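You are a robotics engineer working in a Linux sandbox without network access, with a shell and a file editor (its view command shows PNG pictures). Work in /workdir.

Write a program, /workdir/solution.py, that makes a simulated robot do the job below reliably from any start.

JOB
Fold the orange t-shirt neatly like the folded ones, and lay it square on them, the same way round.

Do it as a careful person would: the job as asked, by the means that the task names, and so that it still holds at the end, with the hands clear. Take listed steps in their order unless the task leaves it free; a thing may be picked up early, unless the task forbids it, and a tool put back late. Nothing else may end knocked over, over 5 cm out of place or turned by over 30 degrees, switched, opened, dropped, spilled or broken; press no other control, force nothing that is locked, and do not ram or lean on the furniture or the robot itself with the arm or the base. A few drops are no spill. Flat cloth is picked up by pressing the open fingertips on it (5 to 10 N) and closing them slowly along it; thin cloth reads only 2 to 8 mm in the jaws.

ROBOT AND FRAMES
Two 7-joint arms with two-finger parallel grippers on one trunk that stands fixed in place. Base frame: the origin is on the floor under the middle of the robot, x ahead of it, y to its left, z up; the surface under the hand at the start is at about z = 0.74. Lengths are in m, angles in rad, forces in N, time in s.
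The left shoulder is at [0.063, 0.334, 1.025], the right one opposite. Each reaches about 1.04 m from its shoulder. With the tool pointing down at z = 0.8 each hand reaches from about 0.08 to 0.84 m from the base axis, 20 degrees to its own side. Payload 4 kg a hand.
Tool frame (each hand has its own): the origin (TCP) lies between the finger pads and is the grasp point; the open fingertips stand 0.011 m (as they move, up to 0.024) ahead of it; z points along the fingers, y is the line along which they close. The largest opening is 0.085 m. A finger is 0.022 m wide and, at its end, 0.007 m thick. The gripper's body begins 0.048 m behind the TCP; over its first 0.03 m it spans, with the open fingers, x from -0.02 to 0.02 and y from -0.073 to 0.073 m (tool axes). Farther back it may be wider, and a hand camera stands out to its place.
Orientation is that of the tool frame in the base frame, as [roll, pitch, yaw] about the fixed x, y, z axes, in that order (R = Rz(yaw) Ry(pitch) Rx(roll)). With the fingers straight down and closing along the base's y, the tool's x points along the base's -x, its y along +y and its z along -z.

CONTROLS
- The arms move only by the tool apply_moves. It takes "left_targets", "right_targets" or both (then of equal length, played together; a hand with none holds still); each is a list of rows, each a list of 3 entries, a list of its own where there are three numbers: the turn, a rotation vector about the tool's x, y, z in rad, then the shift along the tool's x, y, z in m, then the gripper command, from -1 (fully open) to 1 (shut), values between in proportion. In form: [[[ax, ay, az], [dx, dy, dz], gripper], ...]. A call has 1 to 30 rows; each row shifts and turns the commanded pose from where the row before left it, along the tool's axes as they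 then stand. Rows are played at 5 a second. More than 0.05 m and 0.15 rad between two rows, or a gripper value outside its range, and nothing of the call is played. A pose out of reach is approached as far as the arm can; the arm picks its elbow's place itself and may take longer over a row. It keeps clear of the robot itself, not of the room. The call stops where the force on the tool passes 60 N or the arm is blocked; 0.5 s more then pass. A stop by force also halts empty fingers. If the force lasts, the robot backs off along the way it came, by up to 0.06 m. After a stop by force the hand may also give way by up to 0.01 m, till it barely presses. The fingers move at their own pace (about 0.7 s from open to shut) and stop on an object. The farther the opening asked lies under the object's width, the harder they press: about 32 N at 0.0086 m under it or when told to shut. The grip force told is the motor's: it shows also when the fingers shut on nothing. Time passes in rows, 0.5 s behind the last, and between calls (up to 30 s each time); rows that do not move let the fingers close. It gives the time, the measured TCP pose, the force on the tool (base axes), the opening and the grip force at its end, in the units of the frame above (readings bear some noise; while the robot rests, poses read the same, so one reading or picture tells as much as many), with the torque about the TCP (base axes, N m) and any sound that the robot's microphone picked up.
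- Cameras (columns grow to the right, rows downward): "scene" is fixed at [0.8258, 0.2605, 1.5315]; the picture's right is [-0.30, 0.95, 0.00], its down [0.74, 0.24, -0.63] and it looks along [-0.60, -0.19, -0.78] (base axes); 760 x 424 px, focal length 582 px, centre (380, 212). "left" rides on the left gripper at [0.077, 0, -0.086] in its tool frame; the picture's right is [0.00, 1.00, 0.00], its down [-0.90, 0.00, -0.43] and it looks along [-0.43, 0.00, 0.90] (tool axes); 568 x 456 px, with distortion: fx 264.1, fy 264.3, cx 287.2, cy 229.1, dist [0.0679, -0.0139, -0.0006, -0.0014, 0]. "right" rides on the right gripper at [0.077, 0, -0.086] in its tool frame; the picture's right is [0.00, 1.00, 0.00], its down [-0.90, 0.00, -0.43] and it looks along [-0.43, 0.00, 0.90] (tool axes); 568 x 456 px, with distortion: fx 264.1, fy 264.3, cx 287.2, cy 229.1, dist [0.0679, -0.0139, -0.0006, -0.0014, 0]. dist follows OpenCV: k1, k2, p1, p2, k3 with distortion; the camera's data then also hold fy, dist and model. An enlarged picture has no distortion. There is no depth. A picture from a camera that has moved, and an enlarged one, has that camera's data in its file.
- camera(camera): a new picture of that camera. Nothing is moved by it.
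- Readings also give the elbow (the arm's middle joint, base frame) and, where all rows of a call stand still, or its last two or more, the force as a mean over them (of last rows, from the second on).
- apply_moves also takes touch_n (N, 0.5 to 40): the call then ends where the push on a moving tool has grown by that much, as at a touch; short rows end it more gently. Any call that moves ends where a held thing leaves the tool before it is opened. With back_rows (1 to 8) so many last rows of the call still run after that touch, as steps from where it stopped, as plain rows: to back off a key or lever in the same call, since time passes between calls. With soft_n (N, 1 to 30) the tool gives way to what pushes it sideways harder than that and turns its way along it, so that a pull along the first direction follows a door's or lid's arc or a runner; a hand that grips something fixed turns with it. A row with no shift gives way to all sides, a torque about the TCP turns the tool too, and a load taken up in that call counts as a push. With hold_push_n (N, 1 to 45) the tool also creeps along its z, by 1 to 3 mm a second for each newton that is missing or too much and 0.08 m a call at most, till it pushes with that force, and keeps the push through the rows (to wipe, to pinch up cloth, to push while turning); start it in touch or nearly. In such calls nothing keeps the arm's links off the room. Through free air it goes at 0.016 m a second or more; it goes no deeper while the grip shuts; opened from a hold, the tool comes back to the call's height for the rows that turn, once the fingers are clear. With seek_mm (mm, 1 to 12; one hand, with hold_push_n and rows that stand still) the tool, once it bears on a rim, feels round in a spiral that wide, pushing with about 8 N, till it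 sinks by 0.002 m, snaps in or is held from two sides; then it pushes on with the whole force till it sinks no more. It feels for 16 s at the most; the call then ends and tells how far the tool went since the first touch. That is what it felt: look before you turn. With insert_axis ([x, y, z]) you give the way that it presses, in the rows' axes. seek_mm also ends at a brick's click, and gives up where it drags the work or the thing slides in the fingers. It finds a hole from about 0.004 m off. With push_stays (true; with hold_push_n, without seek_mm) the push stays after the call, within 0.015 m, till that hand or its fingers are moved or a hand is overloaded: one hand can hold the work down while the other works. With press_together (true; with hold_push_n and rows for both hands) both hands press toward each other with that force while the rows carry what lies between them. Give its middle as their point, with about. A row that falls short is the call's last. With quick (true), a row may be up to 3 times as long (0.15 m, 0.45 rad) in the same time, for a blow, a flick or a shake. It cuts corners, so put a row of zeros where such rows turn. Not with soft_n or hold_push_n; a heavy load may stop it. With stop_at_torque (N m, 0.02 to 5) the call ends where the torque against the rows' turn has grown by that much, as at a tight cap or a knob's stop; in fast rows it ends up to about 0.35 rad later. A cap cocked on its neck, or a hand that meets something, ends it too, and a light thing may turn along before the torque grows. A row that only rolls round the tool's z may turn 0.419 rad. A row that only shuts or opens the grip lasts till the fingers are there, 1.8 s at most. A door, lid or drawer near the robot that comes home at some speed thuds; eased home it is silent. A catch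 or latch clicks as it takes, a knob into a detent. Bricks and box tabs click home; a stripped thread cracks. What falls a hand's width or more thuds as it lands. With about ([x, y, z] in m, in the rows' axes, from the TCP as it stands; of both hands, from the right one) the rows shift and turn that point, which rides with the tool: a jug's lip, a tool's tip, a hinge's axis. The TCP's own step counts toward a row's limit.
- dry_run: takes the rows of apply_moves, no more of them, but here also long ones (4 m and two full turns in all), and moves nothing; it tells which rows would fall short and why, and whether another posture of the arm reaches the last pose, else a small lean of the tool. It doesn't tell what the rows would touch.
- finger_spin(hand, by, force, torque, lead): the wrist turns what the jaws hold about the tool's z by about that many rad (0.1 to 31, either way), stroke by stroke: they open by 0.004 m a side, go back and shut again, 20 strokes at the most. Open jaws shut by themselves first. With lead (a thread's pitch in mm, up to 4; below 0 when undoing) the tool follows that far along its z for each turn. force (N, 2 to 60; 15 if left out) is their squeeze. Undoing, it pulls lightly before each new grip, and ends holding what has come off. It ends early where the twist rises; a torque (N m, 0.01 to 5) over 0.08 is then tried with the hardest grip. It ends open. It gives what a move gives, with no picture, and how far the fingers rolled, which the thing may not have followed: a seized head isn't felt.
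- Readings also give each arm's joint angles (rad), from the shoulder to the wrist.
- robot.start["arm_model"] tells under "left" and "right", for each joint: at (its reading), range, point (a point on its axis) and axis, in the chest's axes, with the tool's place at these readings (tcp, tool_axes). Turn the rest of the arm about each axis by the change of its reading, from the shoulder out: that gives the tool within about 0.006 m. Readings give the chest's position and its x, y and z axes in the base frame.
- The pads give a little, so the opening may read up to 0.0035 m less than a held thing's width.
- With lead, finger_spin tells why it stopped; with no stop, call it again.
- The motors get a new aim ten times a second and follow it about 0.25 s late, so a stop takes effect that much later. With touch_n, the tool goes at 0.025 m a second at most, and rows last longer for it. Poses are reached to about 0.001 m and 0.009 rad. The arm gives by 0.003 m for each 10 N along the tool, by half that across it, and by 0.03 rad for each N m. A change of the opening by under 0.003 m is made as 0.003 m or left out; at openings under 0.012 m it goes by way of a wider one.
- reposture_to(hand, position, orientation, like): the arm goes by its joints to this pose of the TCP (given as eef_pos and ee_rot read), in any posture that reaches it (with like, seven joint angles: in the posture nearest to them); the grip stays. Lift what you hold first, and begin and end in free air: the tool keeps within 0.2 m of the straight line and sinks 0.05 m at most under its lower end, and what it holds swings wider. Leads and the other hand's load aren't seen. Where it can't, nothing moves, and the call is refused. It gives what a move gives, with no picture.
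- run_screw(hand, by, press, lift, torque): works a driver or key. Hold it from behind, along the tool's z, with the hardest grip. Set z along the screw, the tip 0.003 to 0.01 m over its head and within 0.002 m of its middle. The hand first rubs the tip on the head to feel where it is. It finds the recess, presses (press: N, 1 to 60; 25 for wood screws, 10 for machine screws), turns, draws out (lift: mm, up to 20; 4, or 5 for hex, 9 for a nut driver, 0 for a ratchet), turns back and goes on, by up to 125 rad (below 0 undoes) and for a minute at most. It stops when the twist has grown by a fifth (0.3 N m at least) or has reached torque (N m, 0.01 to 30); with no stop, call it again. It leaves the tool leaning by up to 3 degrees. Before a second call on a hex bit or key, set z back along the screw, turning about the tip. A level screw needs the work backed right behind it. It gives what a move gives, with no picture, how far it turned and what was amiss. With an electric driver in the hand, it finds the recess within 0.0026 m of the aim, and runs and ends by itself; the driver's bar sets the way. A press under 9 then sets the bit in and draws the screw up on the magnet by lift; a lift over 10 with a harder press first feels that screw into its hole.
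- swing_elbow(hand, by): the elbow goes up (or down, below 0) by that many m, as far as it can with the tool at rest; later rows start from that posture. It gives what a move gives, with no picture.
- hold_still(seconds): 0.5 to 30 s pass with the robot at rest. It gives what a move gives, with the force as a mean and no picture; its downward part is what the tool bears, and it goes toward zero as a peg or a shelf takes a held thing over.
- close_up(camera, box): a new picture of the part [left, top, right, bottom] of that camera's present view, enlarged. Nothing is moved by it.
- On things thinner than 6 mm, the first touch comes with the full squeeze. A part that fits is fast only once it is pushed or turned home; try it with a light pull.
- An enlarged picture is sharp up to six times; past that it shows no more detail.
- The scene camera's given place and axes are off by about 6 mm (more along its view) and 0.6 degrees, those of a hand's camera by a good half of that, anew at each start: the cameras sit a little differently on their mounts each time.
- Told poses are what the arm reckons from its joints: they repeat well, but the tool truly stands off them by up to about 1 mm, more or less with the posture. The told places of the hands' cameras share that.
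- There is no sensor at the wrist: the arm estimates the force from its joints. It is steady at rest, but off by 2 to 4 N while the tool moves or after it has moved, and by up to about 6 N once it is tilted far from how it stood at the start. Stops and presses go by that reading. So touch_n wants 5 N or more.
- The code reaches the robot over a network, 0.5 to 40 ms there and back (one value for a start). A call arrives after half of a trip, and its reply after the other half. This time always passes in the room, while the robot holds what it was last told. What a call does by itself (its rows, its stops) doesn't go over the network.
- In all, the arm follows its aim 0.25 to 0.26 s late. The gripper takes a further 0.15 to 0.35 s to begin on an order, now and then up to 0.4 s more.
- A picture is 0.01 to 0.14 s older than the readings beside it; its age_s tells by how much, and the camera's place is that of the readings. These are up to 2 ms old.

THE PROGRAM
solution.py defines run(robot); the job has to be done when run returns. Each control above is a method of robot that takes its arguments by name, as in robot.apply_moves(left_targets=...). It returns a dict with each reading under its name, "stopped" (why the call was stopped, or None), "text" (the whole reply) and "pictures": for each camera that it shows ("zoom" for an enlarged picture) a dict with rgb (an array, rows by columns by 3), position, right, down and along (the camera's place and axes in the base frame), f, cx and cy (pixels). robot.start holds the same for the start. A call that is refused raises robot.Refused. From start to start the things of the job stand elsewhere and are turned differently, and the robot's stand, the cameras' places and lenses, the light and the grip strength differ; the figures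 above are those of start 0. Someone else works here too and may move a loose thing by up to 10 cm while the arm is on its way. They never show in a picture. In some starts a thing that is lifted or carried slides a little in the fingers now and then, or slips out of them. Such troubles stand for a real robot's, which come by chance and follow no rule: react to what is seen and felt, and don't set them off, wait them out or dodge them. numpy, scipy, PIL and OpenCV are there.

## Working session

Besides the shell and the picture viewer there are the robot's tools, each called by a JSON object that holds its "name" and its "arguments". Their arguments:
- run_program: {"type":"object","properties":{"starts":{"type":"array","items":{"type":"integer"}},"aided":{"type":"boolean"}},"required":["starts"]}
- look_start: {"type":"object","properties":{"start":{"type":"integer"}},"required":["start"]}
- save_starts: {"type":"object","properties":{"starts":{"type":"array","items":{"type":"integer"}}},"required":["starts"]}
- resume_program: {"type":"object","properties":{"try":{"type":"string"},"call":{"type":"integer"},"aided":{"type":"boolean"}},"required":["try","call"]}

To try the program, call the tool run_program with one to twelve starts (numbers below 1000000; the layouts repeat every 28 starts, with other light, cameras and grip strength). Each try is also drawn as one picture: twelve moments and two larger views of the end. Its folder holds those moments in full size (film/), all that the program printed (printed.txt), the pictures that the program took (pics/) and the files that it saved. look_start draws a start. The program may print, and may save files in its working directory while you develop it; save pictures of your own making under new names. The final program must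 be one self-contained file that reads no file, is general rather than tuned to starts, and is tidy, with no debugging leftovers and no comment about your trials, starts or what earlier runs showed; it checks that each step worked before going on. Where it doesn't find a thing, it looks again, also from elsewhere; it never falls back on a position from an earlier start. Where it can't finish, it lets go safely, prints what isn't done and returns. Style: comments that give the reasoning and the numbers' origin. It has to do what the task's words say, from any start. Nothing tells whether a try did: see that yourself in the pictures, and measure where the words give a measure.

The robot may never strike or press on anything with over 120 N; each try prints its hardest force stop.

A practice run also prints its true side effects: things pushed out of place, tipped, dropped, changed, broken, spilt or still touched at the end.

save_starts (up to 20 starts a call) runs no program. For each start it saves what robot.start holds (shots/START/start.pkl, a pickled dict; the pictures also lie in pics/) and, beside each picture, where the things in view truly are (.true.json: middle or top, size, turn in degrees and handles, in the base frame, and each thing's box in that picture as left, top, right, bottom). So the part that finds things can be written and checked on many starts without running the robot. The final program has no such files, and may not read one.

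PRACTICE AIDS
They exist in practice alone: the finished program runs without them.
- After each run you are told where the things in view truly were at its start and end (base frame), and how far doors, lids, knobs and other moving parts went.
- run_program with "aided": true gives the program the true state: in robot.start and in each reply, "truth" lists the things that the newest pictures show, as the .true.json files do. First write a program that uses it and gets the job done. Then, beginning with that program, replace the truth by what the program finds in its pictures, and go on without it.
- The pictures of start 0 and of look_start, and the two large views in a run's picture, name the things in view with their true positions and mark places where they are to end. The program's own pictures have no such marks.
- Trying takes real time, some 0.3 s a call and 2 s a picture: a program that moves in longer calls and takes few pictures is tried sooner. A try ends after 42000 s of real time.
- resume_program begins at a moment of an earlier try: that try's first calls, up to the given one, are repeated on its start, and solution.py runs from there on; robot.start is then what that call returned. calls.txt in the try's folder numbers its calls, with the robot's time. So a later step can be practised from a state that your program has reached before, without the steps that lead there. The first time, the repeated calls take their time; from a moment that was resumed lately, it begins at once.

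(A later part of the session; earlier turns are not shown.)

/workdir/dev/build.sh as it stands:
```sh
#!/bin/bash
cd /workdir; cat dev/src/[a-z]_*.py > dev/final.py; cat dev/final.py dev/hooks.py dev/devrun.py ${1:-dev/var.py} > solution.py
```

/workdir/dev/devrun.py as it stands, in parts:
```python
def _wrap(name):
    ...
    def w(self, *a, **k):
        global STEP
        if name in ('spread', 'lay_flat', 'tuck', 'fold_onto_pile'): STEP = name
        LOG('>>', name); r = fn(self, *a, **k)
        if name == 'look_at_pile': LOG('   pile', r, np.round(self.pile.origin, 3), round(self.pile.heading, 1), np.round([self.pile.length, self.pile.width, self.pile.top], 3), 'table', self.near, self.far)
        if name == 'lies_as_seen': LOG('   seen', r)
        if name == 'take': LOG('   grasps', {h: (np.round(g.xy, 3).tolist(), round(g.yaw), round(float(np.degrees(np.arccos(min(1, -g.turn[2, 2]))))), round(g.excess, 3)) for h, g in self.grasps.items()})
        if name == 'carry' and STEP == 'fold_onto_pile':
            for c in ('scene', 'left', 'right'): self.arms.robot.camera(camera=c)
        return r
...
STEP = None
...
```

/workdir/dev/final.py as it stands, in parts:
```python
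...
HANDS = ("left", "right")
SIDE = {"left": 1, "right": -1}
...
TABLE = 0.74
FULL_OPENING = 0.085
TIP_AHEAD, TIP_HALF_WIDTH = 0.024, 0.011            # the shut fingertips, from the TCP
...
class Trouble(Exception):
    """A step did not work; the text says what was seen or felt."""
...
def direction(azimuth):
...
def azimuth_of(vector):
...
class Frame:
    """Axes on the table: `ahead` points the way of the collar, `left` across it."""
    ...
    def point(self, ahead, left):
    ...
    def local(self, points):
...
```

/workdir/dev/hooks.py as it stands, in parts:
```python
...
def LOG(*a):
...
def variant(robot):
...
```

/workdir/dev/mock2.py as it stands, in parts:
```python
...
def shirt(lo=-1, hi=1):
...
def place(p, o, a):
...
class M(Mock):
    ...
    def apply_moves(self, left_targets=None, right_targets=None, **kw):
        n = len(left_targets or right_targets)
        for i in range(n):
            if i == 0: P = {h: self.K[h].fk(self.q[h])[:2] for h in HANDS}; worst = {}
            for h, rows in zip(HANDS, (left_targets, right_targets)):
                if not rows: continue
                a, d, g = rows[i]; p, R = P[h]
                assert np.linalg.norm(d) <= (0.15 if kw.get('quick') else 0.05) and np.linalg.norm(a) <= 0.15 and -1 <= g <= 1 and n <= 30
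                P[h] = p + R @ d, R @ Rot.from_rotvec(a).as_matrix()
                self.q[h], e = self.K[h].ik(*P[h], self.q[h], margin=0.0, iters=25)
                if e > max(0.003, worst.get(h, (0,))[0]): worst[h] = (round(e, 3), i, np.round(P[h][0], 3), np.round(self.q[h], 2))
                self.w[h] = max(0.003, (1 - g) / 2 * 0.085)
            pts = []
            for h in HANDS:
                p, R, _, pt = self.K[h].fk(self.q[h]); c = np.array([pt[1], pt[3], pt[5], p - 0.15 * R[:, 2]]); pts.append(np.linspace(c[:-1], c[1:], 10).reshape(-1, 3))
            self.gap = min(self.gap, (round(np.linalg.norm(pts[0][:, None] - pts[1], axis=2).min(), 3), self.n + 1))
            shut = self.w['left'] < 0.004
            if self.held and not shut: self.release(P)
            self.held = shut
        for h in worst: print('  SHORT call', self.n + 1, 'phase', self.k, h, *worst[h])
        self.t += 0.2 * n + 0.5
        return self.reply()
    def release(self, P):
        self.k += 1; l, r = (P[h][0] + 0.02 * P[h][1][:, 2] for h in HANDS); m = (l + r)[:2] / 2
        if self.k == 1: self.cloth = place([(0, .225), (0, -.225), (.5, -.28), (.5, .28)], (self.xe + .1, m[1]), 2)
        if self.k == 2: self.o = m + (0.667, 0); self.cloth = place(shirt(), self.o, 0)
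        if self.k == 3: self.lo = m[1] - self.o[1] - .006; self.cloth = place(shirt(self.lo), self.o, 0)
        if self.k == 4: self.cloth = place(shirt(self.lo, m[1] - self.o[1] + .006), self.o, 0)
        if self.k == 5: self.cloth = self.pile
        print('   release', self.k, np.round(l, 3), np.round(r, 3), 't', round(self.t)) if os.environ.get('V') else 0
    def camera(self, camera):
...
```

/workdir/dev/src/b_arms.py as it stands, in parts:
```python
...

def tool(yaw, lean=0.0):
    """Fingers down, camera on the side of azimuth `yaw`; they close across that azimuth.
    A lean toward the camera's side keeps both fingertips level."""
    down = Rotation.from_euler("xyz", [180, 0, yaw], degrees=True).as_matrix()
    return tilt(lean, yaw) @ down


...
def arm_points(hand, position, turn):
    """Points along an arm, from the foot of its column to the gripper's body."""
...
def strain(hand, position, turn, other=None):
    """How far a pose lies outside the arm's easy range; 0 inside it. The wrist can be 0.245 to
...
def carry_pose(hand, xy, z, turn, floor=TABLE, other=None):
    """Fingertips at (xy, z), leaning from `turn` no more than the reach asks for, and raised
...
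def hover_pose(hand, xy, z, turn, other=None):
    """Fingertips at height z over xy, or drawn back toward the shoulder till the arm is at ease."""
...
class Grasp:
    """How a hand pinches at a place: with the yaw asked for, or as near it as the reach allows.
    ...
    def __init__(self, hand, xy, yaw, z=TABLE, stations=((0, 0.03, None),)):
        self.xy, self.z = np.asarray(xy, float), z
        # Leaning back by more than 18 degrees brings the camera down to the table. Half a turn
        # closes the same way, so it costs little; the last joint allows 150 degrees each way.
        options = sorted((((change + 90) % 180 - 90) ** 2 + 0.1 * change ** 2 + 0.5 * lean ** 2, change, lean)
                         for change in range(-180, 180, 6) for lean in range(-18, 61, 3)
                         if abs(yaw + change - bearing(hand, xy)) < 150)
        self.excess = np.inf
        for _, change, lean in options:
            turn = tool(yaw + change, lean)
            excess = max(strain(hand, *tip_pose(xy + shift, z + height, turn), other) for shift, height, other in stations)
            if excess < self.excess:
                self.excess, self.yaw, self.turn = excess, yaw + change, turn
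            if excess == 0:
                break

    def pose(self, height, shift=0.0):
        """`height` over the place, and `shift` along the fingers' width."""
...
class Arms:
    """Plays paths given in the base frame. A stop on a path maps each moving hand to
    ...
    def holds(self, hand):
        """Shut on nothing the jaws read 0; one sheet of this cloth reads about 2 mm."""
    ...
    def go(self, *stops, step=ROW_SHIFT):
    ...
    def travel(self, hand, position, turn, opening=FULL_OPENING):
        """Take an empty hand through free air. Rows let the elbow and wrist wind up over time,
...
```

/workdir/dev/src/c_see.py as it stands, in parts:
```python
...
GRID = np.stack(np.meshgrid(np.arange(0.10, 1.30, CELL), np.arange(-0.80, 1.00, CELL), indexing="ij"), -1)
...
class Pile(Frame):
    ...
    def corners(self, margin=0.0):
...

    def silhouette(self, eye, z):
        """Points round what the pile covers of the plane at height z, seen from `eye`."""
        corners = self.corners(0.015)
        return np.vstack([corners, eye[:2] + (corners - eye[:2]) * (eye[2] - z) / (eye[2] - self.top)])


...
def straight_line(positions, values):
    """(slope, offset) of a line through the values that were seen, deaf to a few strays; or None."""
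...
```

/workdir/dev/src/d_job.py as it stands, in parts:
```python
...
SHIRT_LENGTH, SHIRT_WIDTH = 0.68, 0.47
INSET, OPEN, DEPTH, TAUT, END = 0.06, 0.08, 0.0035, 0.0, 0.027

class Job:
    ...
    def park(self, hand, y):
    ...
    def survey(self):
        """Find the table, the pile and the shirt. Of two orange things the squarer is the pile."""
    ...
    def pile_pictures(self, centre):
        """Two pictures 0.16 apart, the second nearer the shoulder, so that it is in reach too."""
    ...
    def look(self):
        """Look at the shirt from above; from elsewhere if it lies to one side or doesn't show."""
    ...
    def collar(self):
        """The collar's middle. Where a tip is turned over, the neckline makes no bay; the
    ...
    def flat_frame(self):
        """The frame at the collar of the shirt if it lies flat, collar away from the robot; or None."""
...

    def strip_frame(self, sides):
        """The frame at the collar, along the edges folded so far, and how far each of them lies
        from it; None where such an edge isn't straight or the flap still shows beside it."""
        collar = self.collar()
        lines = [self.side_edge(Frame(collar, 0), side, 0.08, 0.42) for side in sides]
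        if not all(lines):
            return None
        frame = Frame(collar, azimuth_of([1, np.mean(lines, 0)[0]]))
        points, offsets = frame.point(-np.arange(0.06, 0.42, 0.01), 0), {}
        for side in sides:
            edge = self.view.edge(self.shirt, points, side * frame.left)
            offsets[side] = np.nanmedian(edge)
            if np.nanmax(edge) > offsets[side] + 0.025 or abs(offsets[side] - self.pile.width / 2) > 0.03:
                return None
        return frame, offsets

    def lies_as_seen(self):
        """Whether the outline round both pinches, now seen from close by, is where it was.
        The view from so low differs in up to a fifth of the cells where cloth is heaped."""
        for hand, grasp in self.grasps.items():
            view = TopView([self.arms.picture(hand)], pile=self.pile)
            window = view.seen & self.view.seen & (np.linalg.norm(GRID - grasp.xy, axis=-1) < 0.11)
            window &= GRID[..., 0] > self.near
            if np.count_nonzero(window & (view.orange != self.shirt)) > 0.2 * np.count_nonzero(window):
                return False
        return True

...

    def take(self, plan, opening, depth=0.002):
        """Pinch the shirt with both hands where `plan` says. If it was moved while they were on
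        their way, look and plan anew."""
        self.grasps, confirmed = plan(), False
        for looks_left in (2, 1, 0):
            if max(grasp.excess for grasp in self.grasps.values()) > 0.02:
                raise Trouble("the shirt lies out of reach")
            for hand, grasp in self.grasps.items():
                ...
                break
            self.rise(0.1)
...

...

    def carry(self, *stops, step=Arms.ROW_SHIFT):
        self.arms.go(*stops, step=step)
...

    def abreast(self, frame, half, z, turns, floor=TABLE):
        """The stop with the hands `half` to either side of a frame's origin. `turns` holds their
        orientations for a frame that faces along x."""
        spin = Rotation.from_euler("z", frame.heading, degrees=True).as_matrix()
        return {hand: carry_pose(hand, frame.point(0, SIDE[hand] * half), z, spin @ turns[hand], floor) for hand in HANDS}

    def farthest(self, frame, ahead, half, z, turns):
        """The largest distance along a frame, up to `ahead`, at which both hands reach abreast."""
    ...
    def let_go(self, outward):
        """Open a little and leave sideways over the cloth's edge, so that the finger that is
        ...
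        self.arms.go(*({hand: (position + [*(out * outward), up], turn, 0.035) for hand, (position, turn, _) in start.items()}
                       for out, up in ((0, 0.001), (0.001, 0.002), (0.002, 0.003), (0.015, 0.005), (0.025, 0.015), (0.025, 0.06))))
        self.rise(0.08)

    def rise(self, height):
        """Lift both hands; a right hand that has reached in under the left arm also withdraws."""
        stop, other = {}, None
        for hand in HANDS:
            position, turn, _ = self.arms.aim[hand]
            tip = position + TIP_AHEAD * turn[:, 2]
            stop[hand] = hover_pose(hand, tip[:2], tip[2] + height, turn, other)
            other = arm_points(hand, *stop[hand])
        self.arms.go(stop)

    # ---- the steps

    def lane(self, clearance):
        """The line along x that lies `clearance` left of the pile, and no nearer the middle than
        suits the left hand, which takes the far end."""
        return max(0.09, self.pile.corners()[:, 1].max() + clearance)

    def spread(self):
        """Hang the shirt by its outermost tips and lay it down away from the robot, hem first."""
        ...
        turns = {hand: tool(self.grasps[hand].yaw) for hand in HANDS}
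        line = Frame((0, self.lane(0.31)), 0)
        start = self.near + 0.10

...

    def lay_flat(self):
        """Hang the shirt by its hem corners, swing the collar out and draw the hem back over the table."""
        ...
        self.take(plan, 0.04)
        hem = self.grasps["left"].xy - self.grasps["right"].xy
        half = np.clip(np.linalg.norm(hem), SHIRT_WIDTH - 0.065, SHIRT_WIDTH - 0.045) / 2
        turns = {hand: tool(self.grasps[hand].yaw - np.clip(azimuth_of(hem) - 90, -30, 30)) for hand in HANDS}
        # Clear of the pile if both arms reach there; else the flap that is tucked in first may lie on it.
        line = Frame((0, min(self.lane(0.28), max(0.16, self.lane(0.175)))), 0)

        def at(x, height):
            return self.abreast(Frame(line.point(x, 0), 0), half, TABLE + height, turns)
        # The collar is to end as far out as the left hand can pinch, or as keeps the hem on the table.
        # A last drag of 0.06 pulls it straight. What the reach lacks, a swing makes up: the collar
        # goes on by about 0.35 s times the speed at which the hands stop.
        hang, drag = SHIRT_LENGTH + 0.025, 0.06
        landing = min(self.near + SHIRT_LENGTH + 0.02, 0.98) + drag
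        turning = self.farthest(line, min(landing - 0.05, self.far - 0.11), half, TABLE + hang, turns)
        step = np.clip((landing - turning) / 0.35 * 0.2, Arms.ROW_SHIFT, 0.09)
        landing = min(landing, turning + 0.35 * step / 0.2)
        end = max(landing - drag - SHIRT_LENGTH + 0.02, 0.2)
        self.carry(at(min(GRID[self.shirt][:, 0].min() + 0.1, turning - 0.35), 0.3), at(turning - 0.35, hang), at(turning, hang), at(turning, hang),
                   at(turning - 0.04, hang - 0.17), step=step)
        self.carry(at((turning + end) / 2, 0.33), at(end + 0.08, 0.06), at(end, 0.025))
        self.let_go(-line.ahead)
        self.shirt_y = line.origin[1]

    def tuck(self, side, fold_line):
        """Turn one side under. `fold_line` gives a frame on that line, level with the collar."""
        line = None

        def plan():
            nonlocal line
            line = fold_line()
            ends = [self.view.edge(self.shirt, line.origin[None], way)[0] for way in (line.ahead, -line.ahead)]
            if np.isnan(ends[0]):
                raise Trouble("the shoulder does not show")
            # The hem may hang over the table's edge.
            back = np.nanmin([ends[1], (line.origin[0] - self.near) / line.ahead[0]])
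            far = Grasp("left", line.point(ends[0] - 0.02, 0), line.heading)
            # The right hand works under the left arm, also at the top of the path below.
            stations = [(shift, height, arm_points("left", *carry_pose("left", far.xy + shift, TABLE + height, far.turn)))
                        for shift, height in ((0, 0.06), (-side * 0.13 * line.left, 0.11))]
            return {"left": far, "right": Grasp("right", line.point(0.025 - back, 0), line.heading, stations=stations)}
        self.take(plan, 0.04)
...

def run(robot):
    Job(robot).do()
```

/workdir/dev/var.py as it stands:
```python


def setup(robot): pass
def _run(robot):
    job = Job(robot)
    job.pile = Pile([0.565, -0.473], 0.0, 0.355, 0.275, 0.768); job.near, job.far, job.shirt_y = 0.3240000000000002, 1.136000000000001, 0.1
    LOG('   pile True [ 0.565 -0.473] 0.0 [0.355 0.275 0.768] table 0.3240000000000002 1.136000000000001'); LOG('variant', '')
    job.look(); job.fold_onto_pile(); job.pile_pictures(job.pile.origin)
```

```bash
cd /workdir/dev; python - <<'EOF'
s=open('src/d_job.py').read()
s=s.replace("INSET, OPEN, DEPTH, TAUT, END = 0.06, 0.08, 0.0035, 0.0, 0.027","OPEN, DEPTH, SHEETS, TURN_Y, TURN_Z = 0.07, 0.0035, 0.0054, 0.0, 0.0")

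# --- looking
a=s.index("    def strip_frame(self, sides):"); b=s.index("    def lies_as_seen(self):")
s=s[:a]+'''    def doubled_frame(self):
        """The frame on the cross fold, behind the collar, and its distance from the collar;
        None unless the shirt lies doubled to the pile's length."""
        frame, left = Frame(self.collar(), 0), np.arange(-0.15, 0.19, 0.01)
        fold = straight_line(left, self.view.edge(self.shirt, frame.point(0, left), -frame.ahead))
        if not fold:
            return None
        heading = np.degrees(np.arctan(fold[0]))
        length = fold[1] * np.cos(np.radians(heading))
        if abs(heading) > 15 or abs(length - self.pile.length) > 0.03:
            return None
        return Frame(frame.origin - length * direction(heading), heading), length

'''+s[b:]

# --- take / pinch
a=s.index("    def take(self, plan"); b=s.index("    def carry(self")
s=s[:a]+'''    def take(self, plan, opening, depth=0.002, thickness=0.0):
        """Pinch the shirt with both hands where `plan` says, in its order. If the shirt was moved
        while they were on their way, look and plan anew."""
        self.grasps, confirmed = plan(), False
        for looks_left in (2, 1, 0):
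            if max(grasp.excess for grasp in self.grasps.values()) > 0.02:
                raise Trouble("the shirt lies out of reach")
            if next(iter(self.grasps)) == "right":
                self.park("left", self.shirt_y)
            for hand, grasp in self.grasps.items():
                self.arms.travel(hand, *hover_pose(hand, grasp.xy, grasp.z + 0.2, grasp.turn, self.other_arm(hand)), opening)
                self.arms.go({hand: grasp.pose(0.09)})
            if confirmed or not looks_left or self.lies_as_seen():
                break
            self.rise(0.1)
            self.look()
            earlier, self.grasps = self.grasps, plan()
            confirmed = all(np.linalg.norm(earlier[hand].xy - self.grasps[hand].xy) < 0.015 for hand in HANDS)
        self.pinch(opening, depth, thickness)

    def other_arm(self, hand):
        other = HANDS[hand == "left"]
        return arm_points(other, *self.arms.aim[other][:2])

    def pinch(self, opening, first, thickness):
        """Press the fingertips on the cloth, close them along it and lift by 0.03.
        A path that ends 2 mm under the table's top presses with 4 to 10 N, as the arm gives.
        Rows that only close would each wait for the fingers, so they also sway by half a mm."""
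        hands = HANDS
        for depth in (first, first + 0.0007, first + 0.0014):
            def at(height, width, shift=0.0):
                return {hand: (*self.grasps[hand].pose(height, shift), width) for hand in hands}
            if depth > first:
                opening = min(opening + 0.007, FULL_OPENING)
                self.arms.go(at(0.01, 0), at(0.01, opening), at(0.03, opening), at(0.05, opening), at(0.05, opening))
            rows = round(opening / 0.013)
            closing = [at(-depth, opening * max(0, 1 - row / rows), 0.0005 * (-1) ** row) for row in range(1, rows + 5)]
            self.arms.go(at(0.05, opening), at(0.01 - depth, opening), at(-depth, opening), *closing, at(0.015, 0), at(0.03, 0))
            hands = [hand for hand in HANDS if not self.arms.holds(hand) or self.arms.reading[hand + "_gripper_width"] < thickness]
            if not hands:
                return
        for hand in hands:
            if not self.arms.holds(hand):
                raise Trouble(f"the {hand} hand cannot pinch the cloth")

'''+s[b:]

s=s.replace('''    def abreast(self, frame, half, z, turns, floor=TABLE):
        """The stop with the hands `half` to either side of a frame's origin. `turns` holds their
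        orientations for a frame that faces along x."""
        spin = Rotation.from_euler("z", frame.heading, degrees=True).as_matrix()
        return {hand: carry_pose(hand, frame.point(0, SIDE[hand] * half), z, spin @ turns[hand], floor) for hand in HANDS}
''','''    def abreast(self, frame, half, z, turns):
        """The stop with the hands `half` to either side of a frame's origin, and clear of the pile.
        `turns` holds their orientations for a frame that faces along x."""
        stop = {}
        for hand in HANDS:
            xy = frame.point(0, SIDE[hand] * half)
            height = max(z, self.pile.top + 0.02) if self.pile.covers(xy, 0.02) else z
            floor = self.pile.top if self.pile.covers(xy, 0.15) else TABLE
            stop[hand] = carry_pose(hand, xy, height, spin(frame.heading) @ turns[hand], floor)
        return stop
''')
s=s.replace('''        """Lift both hands; a right hand that has reached in under the left arm also withdraws."""
        stop, other = {}, None
        for hand in HANDS:''','''        """Lift both hands; one that has reached in under the other arm also withdraws."""
        stop, other = {}, None
        for hand in self.grasps:''')

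a=s.index("        hem = self.grasps[\"left\"].xy"); b=s.index("def run(robot):")
s=s[:a]+'''        hem = self.grasps["left"].xy - self.grasps["right"].xy
        # A corner may lie turned under, so the hem is not pulled wider than it lay.
        half = np.clip(np.linalg.norm(hem), SHIRT_WIDTH - 0.12, SHIRT_WIDTH - 0.055) / 2
        turns = {hand: tool(self.grasps[hand].yaw - np.clip(azimuth_of(hem) - 90, -30, 30)) for hand in HANDS}
        line = Frame((0, self.lane(0.28)), 0)

        def at(x, height):
            return self.abreast(Frame(line.point(x, 0), 0), half, TABLE + height, turns)
        # The collar is to land so far out that the hem stays on the table after a last drag of
        # 0.06. What the reach lacks, a swing makes up: the collar goes on by about 0.35 s times
        # the speed at which the hands stop.
        hang, drag = SHIRT_LENGTH + 0.025, 0.06
        landing = self.near + SHIRT_LENGTH + drag
        turning = self.farthest(line, min(landing - 0.05, self.far - 0.11), half, TABLE + hang, turns)
        step = np.clip((landing - 0.12 - turning) / 0.35 * 0.2, Arms.ROW_SHIFT, 0.09)
        landing = min(landing, turning + 0.35 * step / 0.2)
        end = max(landing - drag - SHIRT_LENGTH + 0.02, self.near - 0.03, 0.2)
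        self.carry(at(min(GRID[self.shirt][:, 0].min() + 0.1, turning - 0.3), 0.3), at(turning - 0.3, hang))
        self.carry(at(turning, hang), at(turning, hang), at(turning - 0.04, hang - 0.17), step=step)
        self.carry(at((turning + end) / 2, 0.33), at(end + 0.08, 0.06), at(end, 0.025))
        self.let_go(-line.ahead)
        self.shirt_y = line.origin[1]

    def double(self):
        """Lift the shirt at the cross fold and lay it down again with its lower half underneath."""
        def plan():
            frame = self.flat_frame()
            if not frame:
                raise Trouble("the shirt does not lie flat")
            # The bend takes up 6 mm of the length.
            fold = Frame(frame.point(-self.pile.length - 0.006, 0), frame.heading)
            points, grasps = fold.point(np.linspace(-0.025, 0.025, 6), 0), {}
            for hand in HANDS:
                way = SIDE[hand] * fold.left
                edges = self.view.edge(self.shirt, points, way)
                edge = np.nanmedian(edges) if np.isfinite(edges).any() else SHIRT_WIDTH / 2 - 0.02
                grasps[hand] = Grasp(hand, fold.origin + (edge - 0.018) * way, azimuth_of(way))
            return grasps
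        self.take(plan, 0.04)
        left, right = (self.grasps[hand].xy for hand in HANDS)
        fold, half = Frame((left + right) / 2, azimuth_of(left - right) - 90), np.linalg.norm(left - right) / 2 + 0.002
        turns = {hand: tool(self.grasps[hand].yaw - fold.heading) for hand in HANDS}
        # Beside the pile if both hands reach the left fold line there; else partly on it.
        line = Frame((0, min(self.lane(0.26, -0.05), max(0.13, self.lane(0.13)))), 0)
        hang, end = TABLE + self.pile.length + 0.06, self.near + 0.08
        start = self.farthest(line, end + 0.40, half, hang, turns)
        lift = [self.abreast(Frame(fold.point(ahead, 0), fold.heading), half, z, turns) for ahead, z in ((0.01, TABLE + 0.1), (0.04, hang - 0.05))]
        self.carry(*lift, *(self.abreast(Frame(line.point(start - before, 0), 0), half, hang, turns) for before in (0.03, 0.01, 0, 0)))
        self.carry(*(self.abreast(Frame(line.point(min(start, end + before), 0), 0), half, TABLE + height, turns)
                     for before, height in ((0.38, 0.37), (0.31, 0.28), (0.23, 0.2), (0.06, 0.06), (0, 0.02))))
        self.let_go(-line.ahead)
        self.shirt_y = line.origin[1]

    def path_onto_pile(self, grasps, line, length):
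        """The stops that take the left fold line over the pile to its right edge, and back down to its left."""
        pile = self.pile
        goal = Frame(pile.point(-length / 2, -pile.width / 2), pile.heading)
        gathered = OPEN / 2
        body = pile.width + 0.008 - gathered
        stations = [(line, -0.04, TABLE + 0.13), (line, -0.15, pile.top + body + 0.08)]
        stations += [(goal, left, pile.top + height) for left, height in (
            (0.25, body + 0.08), (0.08, body + 0.045), (0.02 + TURN_Y, body + 0.012 + TURN_Z), (TURN_Y, body + TURN_Z), (TURN_Y, body + TURN_Z),
            (0.02 + TURN_Y, body - 0.01 + TURN_Z), (0.11, body - 0.09), (0.18, body - 0.17), (pile.width - 0.025, 0.022))]
        stops = []
        for frame, left, z in stations:
            stop, other = {}, None
            for (hand, grasp), taut in zip(grasps.items(), (0.003, -0.003)):
                xy = frame.point(line.local(grasp.xy)[0] + taut, left)
                stop[hand] = carry_pose(hand, xy, z, spin(frame.heading - line.heading) @ grasp.turn, pile.top, other)
                other = arm_points(hand, *stop[hand])
            stops.append(stop)
        return stops

    def fold_onto_pile(self):
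        """Hang the doubled shirt by its left fold line and lay it on the pile in a zigzag."""
        stops = None

        def plan():
            nonlocal stops
            doubled = self.doubled_frame()
            if not doubled:
                raise Trouble("the shirt does not lie doubled")
            frame, length = doubled
            line = Frame(frame.point(0, self.pile.width / 2 + 0.003), frame.heading)
            shoulder = self.view.edge(self.shirt, line.origin[None], line.ahead)[0]
            far_end = np.nanmin([shoulder, SHIRT_LENGTH - length - 0.006])
            options = []
            for far, near in (HANDS[::-1], HANDS):
                grasps = {far: Grasp(far, line.point(far_end - 0.03, 0), line.heading)}
                above = arm_points(far, *grasps[far].pose(0.06))
                grasps[near] = Grasp(near, line.point(0.022, 0), line.heading, stations=((0, 0.06, above),))
                path = self.path_onto_pile(grasps, line, length)
                excess = max(max(strain(far, *stop[far]), strain(near, *stop[near], arm_points(far, *stop[far]))) for stop in path)
                options.append((excess + sum(grasp.cost for grasp in grasps.values()), grasps, path))
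                LOG('   option', far, round(excess, 3), [(round(g.excess, 3), round(g.yaw), g.lean) for g in grasps.values()], round(length, 3), round(frame.heading, 1), round(shoulder, 3))
            _, grasps, stops = min(options, key=lambda option: option[0])
            return grasps
        self.take(plan, OPEN, DEPTH, SHEETS)
        self.carry(*stops[:3])
        self.carry(*stops[3:7], step=0.03)
        self.carry(*stops[7:], step=0.03)
        self.let_go(self.pile.left)

    # ---- the order of the steps, with their checks

    def do(self):
        self.survey()
        self.look()
        self.spread()
        self.look()
        self.lay_flat()
        self.look()
        self.double()
        self.look()
        self.fold_onto_pile()
        self.pile_pictures(self.pile.origin)


'''+s[b:]
s=s.replace('''    def lane(self, clearance):
        """The line along x that lies `clearance` left of the pile, and no nearer the middle than
        suits the left hand, which takes the far end."""
        return max(0.09, self.pile.corners()[:, 1].max() + clearance)''','''    def lane(self, clearance, least=0.0):
        """The y of a line along x that lies `clearance` left of the pile, and not right of `least`."""
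        return max(least, self.pile.corners()[:, 1].max() + clearance)''')
s=s.replace("line = Frame((0, self.lane(0.31)), 0)","line = Frame((0, self.lane(0.31, 0.05)), 0)")
open('src/d_job.py','w').write(s)

s=open('src/b_arms.py').read()
s=s.replace('''def tool(yaw''','''def spin(angle):
    return Rotation.from_euler("z", angle, degrees=True).as_matrix()


def tool(yaw''')
s=s.replace('''        for _, change, lean in options:''','''        for awkward, change, lean in options:''')
s=s.replace('''                self.excess, self.yaw, self.turn = excess, yaw + change, turn
''','''                self.excess, self.yaw, self.lean, self.turn = excess, yaw + change, lean, turn
                self.cost = excess + 2e-5 * awkward
''')
open('src/b_arms.py','w').write(s)
s=open('src/c_see.py').read()
s=s.replace('''    def silhouette(self''','''    def covers(self, xy, margin):
        ahead, left = self.local(xy)
        return abs(ahead) < self.length / 2 + margin and abs(left) < self.width / 2 + margin

    def silhouette(self''')
open('src/c_see.py','w').write(s)

s=open('devrun.py').read()
s=s.replace("'tuck'","'double'").replace("STEP == 'fold_onto_pile'","STEP in ('fold_onto_pile', 'double')")
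s=s.replace("for c in ('scene', 'left', 'right')","for c in (('scene', 'left', 'right') if STEP != 'double' else ('scene',))")
open('devrun.py','w').write(s)
s=open('mock2.py').read()
a=s.index("        if self.k == 3:"); b=s.index("        print('   release'")
s=s[:a]+'''        if self.k == 3: q = shirt(); q[:, 0] = q[:, 0].clip(-.356, 1); self.cloth = place(q, m + (0.34, 0), 0)
        if self.k == 4: self.cloth = self.pile
'''+s[b:]
open('mock2.py','w').write(s)
EOF
echo "def setup(robot): pass" > var.py; ./build.sh; for s in 26 0 15 11 14 21 13 8; do python mock2.py $s; grep -E 'option|grasps|TROUBLE' /tmp/mock/log.txt | tail -4; done
```

```text
start 26 time 168 calls 115 releases 6 gap (np.float64(0.125), 110) cpu 9
   grasps {'left': ([0.598, 0.217], 90, 0, 0.0), 'right': ([0.599, -0.215], -90, 0, 0.0)}
   option right 0.0 [(0.0, 0, 12), (0.0, 0, 9)] 0.355 0.0 0.324
   option left 0.087 [(0.0, 0, 0), (0.0, 0, 9)] 0.355 0.0 0.324
   grasps {'right': ([0.671, 0.092], 0, 12, 0.0), 'left': ([0.403, 0.092], 0, 9, 0.0)}
start 0 time 168 calls 116 releases 6 gap (np.float64(0.144), 89) cpu 9
   grasps {'left': ([0.576, 0.339], 90, 0, 0.0), 'right': ([0.577, -0.093], -90, 0, 0.0)}
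   option right 0.0 [(0.0, 6, 27), (0.0, -30, 9)] 0.355 0.0 0.324
   option left 0.0 [(0.0, 0, 0), (0.0, 24, 33)] 0.355 0.0 0.324
   grasps {'left': ([0.621, 0.247], 0, 0, 0.0), 'right': ([0.353, 0.247], 24, 33, 0.0)}
start 15 time 168 calls 114 releases 6 gap (np.float64(0.155), 88) cpu 10
   grasps {'left': ([0.589, 0.715], 90, 0, 0.0), 'right': ([0.589, 0.283], 72, 24, 0.0)}
   option right 0.0 [(np.float64(0.039), 54, 60), (0.0, 0, 0)] 0.355 0.0 0.324
   option left 0.0 [(0.0, 0, 0), (0.0, 54, 54)] 0.355 0.0 0.324
   grasps {'left': ([0.671, 0.491], 0, 0, 0.0), 'right': ([0.403, 0.491], 54, 54, 0.0)}
start 11 time 167 calls 116 releases 6 gap (np.float64(0.148), 89) cpu 10
   grasps {'left': ([0.64, 0.559], 90, 0, 0.0), 'right': ([0.64, 0.127], -96, 12, 0.0)}
   option right 0.0 [(0.0, 24, 54), (0.0, -12, 24)] 0.355 0.0 0.324
   option left 0.0 [(0.0, 0, 0), (0.0, 24, 57)] 0.355 0.0 0.324
   grasps {'left': ([0.721, 0.335], 0, 0, 0.0), 'right': ([0.453, 0.335], 24, 57, 0.0)}
start 14 time 170 calls 116 releases 6 gap (np.float64(0.127), 111) cpu 11
   grasps {'left': ([0.587, 0.235], 90, 0, 0.0), 'right': ([0.588, -0.197], -90, 0, 0.0)}
   option right 0.001 [(0.0, 0, 9), (0.0, 0, 0)] 0.355 0.0 0.324
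   option left 0.036 [(0.0, 0, 0), (0.0, 0, 0)] 0.355 0.0 0.324
   grasps {'right': ([0.619, 0.142], 0, 9, 0.0), 'left': ([0.351, 0.142], 0, 0, 0.0)}
start 21 time 172 calls 117 releases 6 gap (np.float64(0.14), 111) cpu 9
   grasps {'left': ([0.532, 0.223], 90, 0, 0.0), 'right': ([0.532, -0.209], -90, 0, 0.0)}
   option right 0.0 [(0.0, 0, 0), (0.0, 0, 0)] 0.355 0.0 0.324
   option left 0.039 [(0.0, 0, 0), (0.0, 0, 0)] 0.355 0.0 0.324
   grasps {'right': ([0.571, 0.128], 0, 0, 0.0), 'left': ([0.303, 0.128], 0, 0, 0.0)}
start 13 time 166 calls 115 releases 6 gap (np.float64(0.119), 109) cpu 8
   grasps {'left': ([0.588, 0.311], 90, 0, 0.0), 'right': ([0.588, -0.121], -90, 0, 0.0)}
   option right 0.0 [(0.0, 6, 30), (0.0, -6, 15)] 0.355 0.0 0.324
   option left 0.016 [(0.0, 0, 0), (0.0, 18, 33)] 0.355 0.0 0.324
   grasps {'right': ([0.671, 0.217], 6, 30, 0.0), 'left': ([0.403, 0.217], -6, 15, 0.0)}
start 8 time 165 calls 115 releases 6 gap (np.float64(0.141), 87) cpu 9
   grasps {'left': ([0.588, 0.361], 90, 0, 0.0), 'right': ([0.589, -0.071], -90, 0, 0.0)}
   option right 0.0 [(0.0, 12, 36), (0.0, -36, 18)] 0.355 0.0 0.324
   option left 0.0 [(0.0, 0, 0), (0.0, 24, 42)] 0.355 0.0 0.324
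   grasps {'left': ([0.671, 0.268], 0, 0, 0.0), 'right': ([0.403, 0.268], 24, 42, 0.0)}
```

```bash
cd /workdir/dev; sed -i 's/self.w\[h\] = max(0.003, (1 - g)/self.w[h] = max(0.006, (1 - g)/; s/shut = self.w\[.left.\] < 0.004/shut = self.w["left"] < 0.007/' mock2.py
python - <<'EOF'
s=open('src/d_job.py').read()
s=s.replace("min(self.lane(0.26, -0.05), max(0.13, self.lane(0.13)))","min(self.lane(0.26, -0.05), self.lane(0.13, LANE))")
s=s.replace("OPEN, DEPTH, SHEETS, TURN_Y, TURN_Z = 0.07, 0.0035, 0.0054, 0.0, 0.0","OPEN, DEPTH, SHEETS, TURN_Y, TURN_Z, LANE = 0.07, 0.0035, 0.0054, 0.0, 0.0, 0.13")
open('src/d_job.py','w').write(s)
EOF
cat > var.py <<'EOF'
def setup(robot):
    global LANE
    v = variant(robot)
    if v in (25, 24, 1): LANE = 0.0
    LOG('variant', v, LANE)
EOF
./build.sh; for s in 26 20 4 7 25 24 11 18; do python mock2.py $s; grep -E 'option|grasps|TROUBLE' /tmp/mock/log.txt | tail -3; done; python mock2.py 26 >/dev/null; tail -42 /tmp/mock/log.txt | cut -c1-200
```

```text
start 26 time 158 calls 111 releases 4 gap (np.float64(0.124), 106) cpu 11
   option right 0.0 [(0.0, 0, 12), (0.0, 0, 9)] 0.355 0.0 0.324
   option left 0.087 [(0.0, 0, 0), (0.0, 0, 9)] 0.355 0.0 0.324
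   grasps {'right': ([0.671, 0.092], 0, 12, 0.0), 'left': ([0.403, 0.092], 0, 9, 0.0)}
start 20 time 160 calls 112 releases 4 gap (np.float64(0.11), 107) cpu 11
   option right 0.006 [(0.0, 0, 0), (0.0, 0, 0)] 0.355 0.0 0.324
   option left 0.043 [(0.0, 0, 0), (0.0, 0, 0)] 0.355 0.0 0.324
   grasps {'right': ([0.571, 0.092], 0, 0, 0.0), 'left': ([0.303, 0.092], 0, 0, 0.0)}
start 4 time 161 calls 113 releases 4 gap (np.float64(0.137), 94) cpu 9
   option right 0.0 [(0.0, 0, 15), (0.0, 0, 0)] 0.355 0.0 0.324
   option left 0.0 [(0.0, 0, 0), (0.0, 0, -6)] 0.355 0.0 0.324
   grasps {'left': ([0.571, 0.218], 0, 0, 0.0), 'right': ([0.303, 0.218], 0, 6, 0.0)}
start 7 time 157 calls 111 releases 4 gap (np.float64(0.132), 106) cpu 9
   option right 0.0 [(0.0, 6, 24), (0.0, 0, 12)] 0.355 0.0 0.324
   option left 0.0 [(0.0, 0, 0), (0.0, 18, 21)] 0.355 0.0 0.324
   grasps {'right': ([0.671, 0.181], 6, 24, 0.0), 'left': ([0.403, 0.181], 0, 12, 0.0)}
  SHORT call 37 phase 1 left 0.003 6 [0.95  0.429 0.871] [-0.11  1.4   0.41  0.03 -0.41  1.14 -1.45]
start 25 time 155 calls 111 releases 4 gap (np.float64(0.121), 105) cpu 9
   option right 0.0 [(0.0, 0, 18), (0.0, 0, 9)] 0.355 0.0 0.324
   option left 0.0 [(0.0, 0, 0), (0.0, 12, 15)] 0.355 0.0 0.324
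   grasps {'right': ([0.671, 0.142], 0, 18, 0.0), 'left': ([0.403, 0.142], 0, 9, 0.0)}
  SHORT call 37 phase 1 left 0.004 6 [0.857 0.407 0.873] [-0.09  1.35  0.46  0.03 -0.46  1.51 -1.46]
start 24 time 160 calls 113 releases 4 gap (np.float64(0.158), 99) cpu 8
   option right 0.0 [(0.0, 0, 0), (0.0, 0, 0)] 0.355 0.0 0.324
   option left 0.0 [(0.0, 0, 0), (0.0, 0, 0)] 0.355 0.0 0.324
   grasps {'right': ([0.571, 0.143], 0, 0, 0.0), 'left': ([0.303, 0.143], 0, 0, 0.0)}
start 11 time 157 calls 112 releases 4 gap (np.float64(0.148), 89) cpu 11
   option right 0.0 [(0.0, 24, 54), (0.0, -12, 24)] 0.355 0.0 0.324
   option left 0.0 [(0.0, 0, 0), (0.0, 24, 57)] 0.355 0.0 0.324
   grasps {'left': ([0.721, 0.335], 0, 0, 0.0), 'right': ([0.453, 0.335], 24, 57, 0.0)}
  SHORT call 37 phase 1 left 0.003 6 [0.904 0.31  0.872] [ 0.03  1.37  0.36  0.03 -0.36  1.35 -1.59]
start 18 time 159 calls 112 releases 4 gap (np.float64(0.105), 107) cpu 10
   option right 0.0 [(0.0, 0, 3), (0.0, 0, 0)] 0.355 0.0 0.324
   option left 0.068 [(0.0, 0, 0), (0.0, 0, 0)] 0.355 0.0 0.324
   grasps {'right': ([0.619, 0.109], 0, 3, 0.0), 'left': ([0.351, 0.109], 0, 0, 0.0)}
       J [-0.01, 0.26, 0.25, 1.08, -0.11, 1.66, 0.24] [0.74, 1.14, 0.36, 0.59, -0.21, 1.26, -0.57]
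#88 [    8s] t=133.6 apply9 l [0.389, 0.104, 0.963] w=0.07 F=[0, 0, 0] r [0.674, 0.092, 0.855] w=0.07 F=[0, 0, 0] ['']
       J [0.62, 0.22, -0.07, 1.91, 0.15, 0.89, -0.77] [0.74, 1.14, 0.36, 0.59, -0.21, 1.26, -0.57]
#89 [    8s] t=134.7 apply3 l [0.406, 0.092, 0.853] w=0.07 F=[0, 0, 0] r [0.674, 0.092, 0.855] w=0.07 F=[0, 0, 0] ['']
       J [0.65, 0.45, -0.03, 2.01, 0.22, 0.56, -0.85] [0.74, 1.14, 0.36, 0.59, -0.21, 1.26, -0.57]
>> lies_as_seen
#90 camera right
#91 camera left
   seen True
#92 [    8s] t=138.0 apply14 l [0.406, 0.092, 0.793] w=0.006 F=[0, 0, 0] r [0.674, 0.092, 0.795] w=0.006 F=[0, 0, 0] ['']
       J [0.68, 0.58, 0.01, 2.07, 0.26, 0.37, -0.91] [0.75, 1.19, 0.35, 0.68, -0.22, 1.13, -0.57]
   grasps {'right': ([0.671, 0.092], 0, 12, 0.0), 'left': ([0.403, 0.092], 0, 9, 0.0)}
>> carry
#93 [    8s] t=141.7 apply16 l [0.405, -0.336, 1.12] w=0.006 F=[0, 0, 0] r [0.684, -0.361, 1.128] w=0.006 F=[0, 0, 0] ['']
       J [1.25, 0.49, 0.13, 1.42, 0.49, 0.29, -1.62] [0.08, 0.65, 0.36, 0.72, -0.25, 1.59, 0.15]
#94 camera scene
#95 camera left
#96 camera right
>> carry
#97 [    9s] t=144.4 apply11 l [0.401, -0.579, 1.026] w=0.006 F=[0, 0, 0] r [0.681, -0.611, 1.047] w=0.006 F=[0, 0, 0] ['']
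       J [1.6, 1.34, 1.02, 0.91, -0.26, -0.35, -1.93] [-0.37, 0.83, 0.33, 0.62, -0.36, 1.53, 0.54]
#98 camera scene
#99 camera left
#100 camera right
>> carry
#101 [    9s] t=147.7 apply14 l [0.411, -0.344, 0.817] w=0.006 F=[0, 0, 0] r [0.686, -0.358, 0.819] w=0.006 F=[0, 0, 0] ['']
       J [1.09, 1.01, -0.15, 1.1, 0.49, 0.63, -1.49] [0.12, 0.84, 0.31, 1.4, -0.36, 0.74, 0.3]
#102 camera scene
#103 camera left
#104 camera right
#105 [    9s] t=149.6 apply7 l [0.411, -0.319, 0.877] w=0.035 F=[0, 0, 0] r [0.686, -0.333, 0.879] w=0.035 F=[0, 0, 0] ['']
       J [1.05, 0.88, -0.18, 1.17, 0.47, 0.69, -1.45] [0.19, 0.76, 0.36, 1.34, -0.33, 0.88, 0.22]
#106 [    9s] t=150.7 apply3 l [0.402, -0.283, 0.961] w=0.035 F=[0, 0, 0] r [0.694, -0.333, 0.961] w=0.035 F=[0, 0, 0] ['']
       J [1.01, 0.72, -0.23, 1.23, 0.44, 0.8, -1.4] [0.19, 0.7, 0.39, 1.18, -0.29, 1.1, 0.18]
#107 [    9s] t=154.2 apply15 l [0.516, 0.331, 1.201] w=0.085 F=[0, 0, 0] r [0.694, -0.333, 0.961] w=0.035 F=[0, 0, 0] ['']
       J [-0.12, 0.25, -0.17, 1.09, 0.05, 1.64, -0.03] [0.19, 0.7, 0.39, 1.18, -0.29, 1.1, 0.18]
#108 [    9s] t=156.5 apply9 l [0.516, 0.331, 1.201] w=0.085 F=[0, 0, 0] r [0.5, -0.55, 1.201] w=0.085 F=[0, 0, 0] ['']
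       J [-0.12, 0.25, -0.17, 1.09, 0.05, 1.64, -0.03] [-0.25, 0.36, 0.47, 0.95, -0.27, 1.73, 0.62]
#109 camera right
#110 [    9s] t=157.8 apply4 l [0.516, 0.331, 1.201] w=0.085 F=[0, 0, 0] r [0.5, -0.39, 1.201] w=0.085 F=[0, 0, 0] ['']
       J [-0.12, 0.25, -0.17, 1.09, 0.05, 1.64, -0.03] [0.13, 0.21, 0.39, 1.14, -0.12, 1.64, 0.23]
#111 camera right
```

```bash
cd /workdir/dev; python - <<'EOF'
s=open('src/d_job.py').read()
a=s.index("    def rise(self, height):"); b=s.index("    # ---- the steps")
s=s[:a]+'''    def rise(self, height):
        """Lift both hands. Where they stand in line, the near one has reached in under the other
        arm, and withdraws toward its own side."""
        stop, other = {}, None
        in_line = abs(self.arms.aim["left"][0][1] - self.arms.aim["right"][0][1]) < 0.15
        for hand in self.grasps:
            position, turn, _ = self.arms.aim[hand]
            tip = position + TIP_AHEAD * turn[:, 2]
            aside = 0.28 * SIDE[hand] if in_line and stop else 0.0
            stop[hand] = hover_pose(hand, tip[:2] + [0, aside], tip[2] + height, turn, other)
            other = arm_points(hand, *stop[hand])
        self.arms.go(stop)

'''+s[b:]
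open('src/d_job.py','w').write(s)
EOF
./build.sh; (for s in 26 20 18 14 4 7; do python mock2.py $s; done; for s in 13 0 25 24 11 15; do python mock2.py $s; done) 2>&1
```

```text
start 26 time 158 calls 111 releases 4 gap (np.float64(0.127), 105) cpu 10
start 20 time 160 calls 112 releases 4 gap (np.float64(0.117), 106) cpu 11
  SHORT call 37 phase 1 left 0.003 6 [0.904 0.31  0.872] [ 0.03  1.37  0.36  0.03 -0.36  1.35 -1.59]
start 18 time 159 calls 112 releases 4 gap (np.float64(0.109), 106) cpu 8
start 14 time 160 calls 112 releases 4 gap (np.float64(0.131), 106) cpu 9
start 4 time 161 calls 113 releases 4 gap (np.float64(0.137), 94) cpu 9
start 7 time 156 calls 111 releases 4 gap (np.float64(0.137), 105) cpu 9
start 13 time 156 calls 111 releases 4 gap (np.float64(0.119), 105) cpu 9
start 0 time 159 calls 112 releases 4 gap (np.float64(0.144), 89) cpu 8
  SHORT call 37 phase 1 left 0.003 6 [0.95  0.429 0.871] [-0.11  1.4   0.41  0.03 -0.41  1.14 -1.45]
start 25 time 155 calls 111 releases 4 gap (np.float64(0.121), 105) cpu 10
  SHORT call 37 phase 1 left 0.004 6 [0.857 0.407 0.873] [-0.09  1.35  0.46  0.03 -0.46  1.51 -1.46]
start 24 time 160 calls 113 releases 4 gap (np.float64(0.158), 99) cpu 10
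  SHORT call 106 phase 4 right 0.027 6 [ 0.471 -0.223  0.964] [-0.83  0.64 -1.54  2.53  2.2   0.89 -2.06]
start 11 time 158 calls 112 releases 4 gap (np.float64(0.148), 89) cpu 9
start 15 time 161 calls 111 releases 4 gap (np.float64(0.155), 88) cpu 7
```

```bash
cd /workdir/dev; sed -i 's/(0.025, 0.015), (0.025, 0.06))))/(0.025, 0.015), (0.03, 0.035))))/; s/aside = 0.28 \* SIDE/aside = 0.22 * SIDE/' src/d_job.py; ./build.sh; for s in 18 11; do python mock2.py $s; done
```

```text
  SHORT call 37 phase 1 left 0.004 5 [0.909 0.31  0.847] [ 0.03  1.4   0.36  0.03 -0.36  1.31 -1.59]
start 18 time 158 calls 112 releases 4 gap (np.float64(0.124), 106) cpu 8
  SHORT call 106 phase 4 right 0.019 5 [ 0.472 -0.158  0.94 ] [-0.33  0.89 -1.48  2.53  2.13  1.41 -2.18]
start 11 time 158 calls 112 releases 4 gap (np.float64(0.149), 89) cpu 9
```

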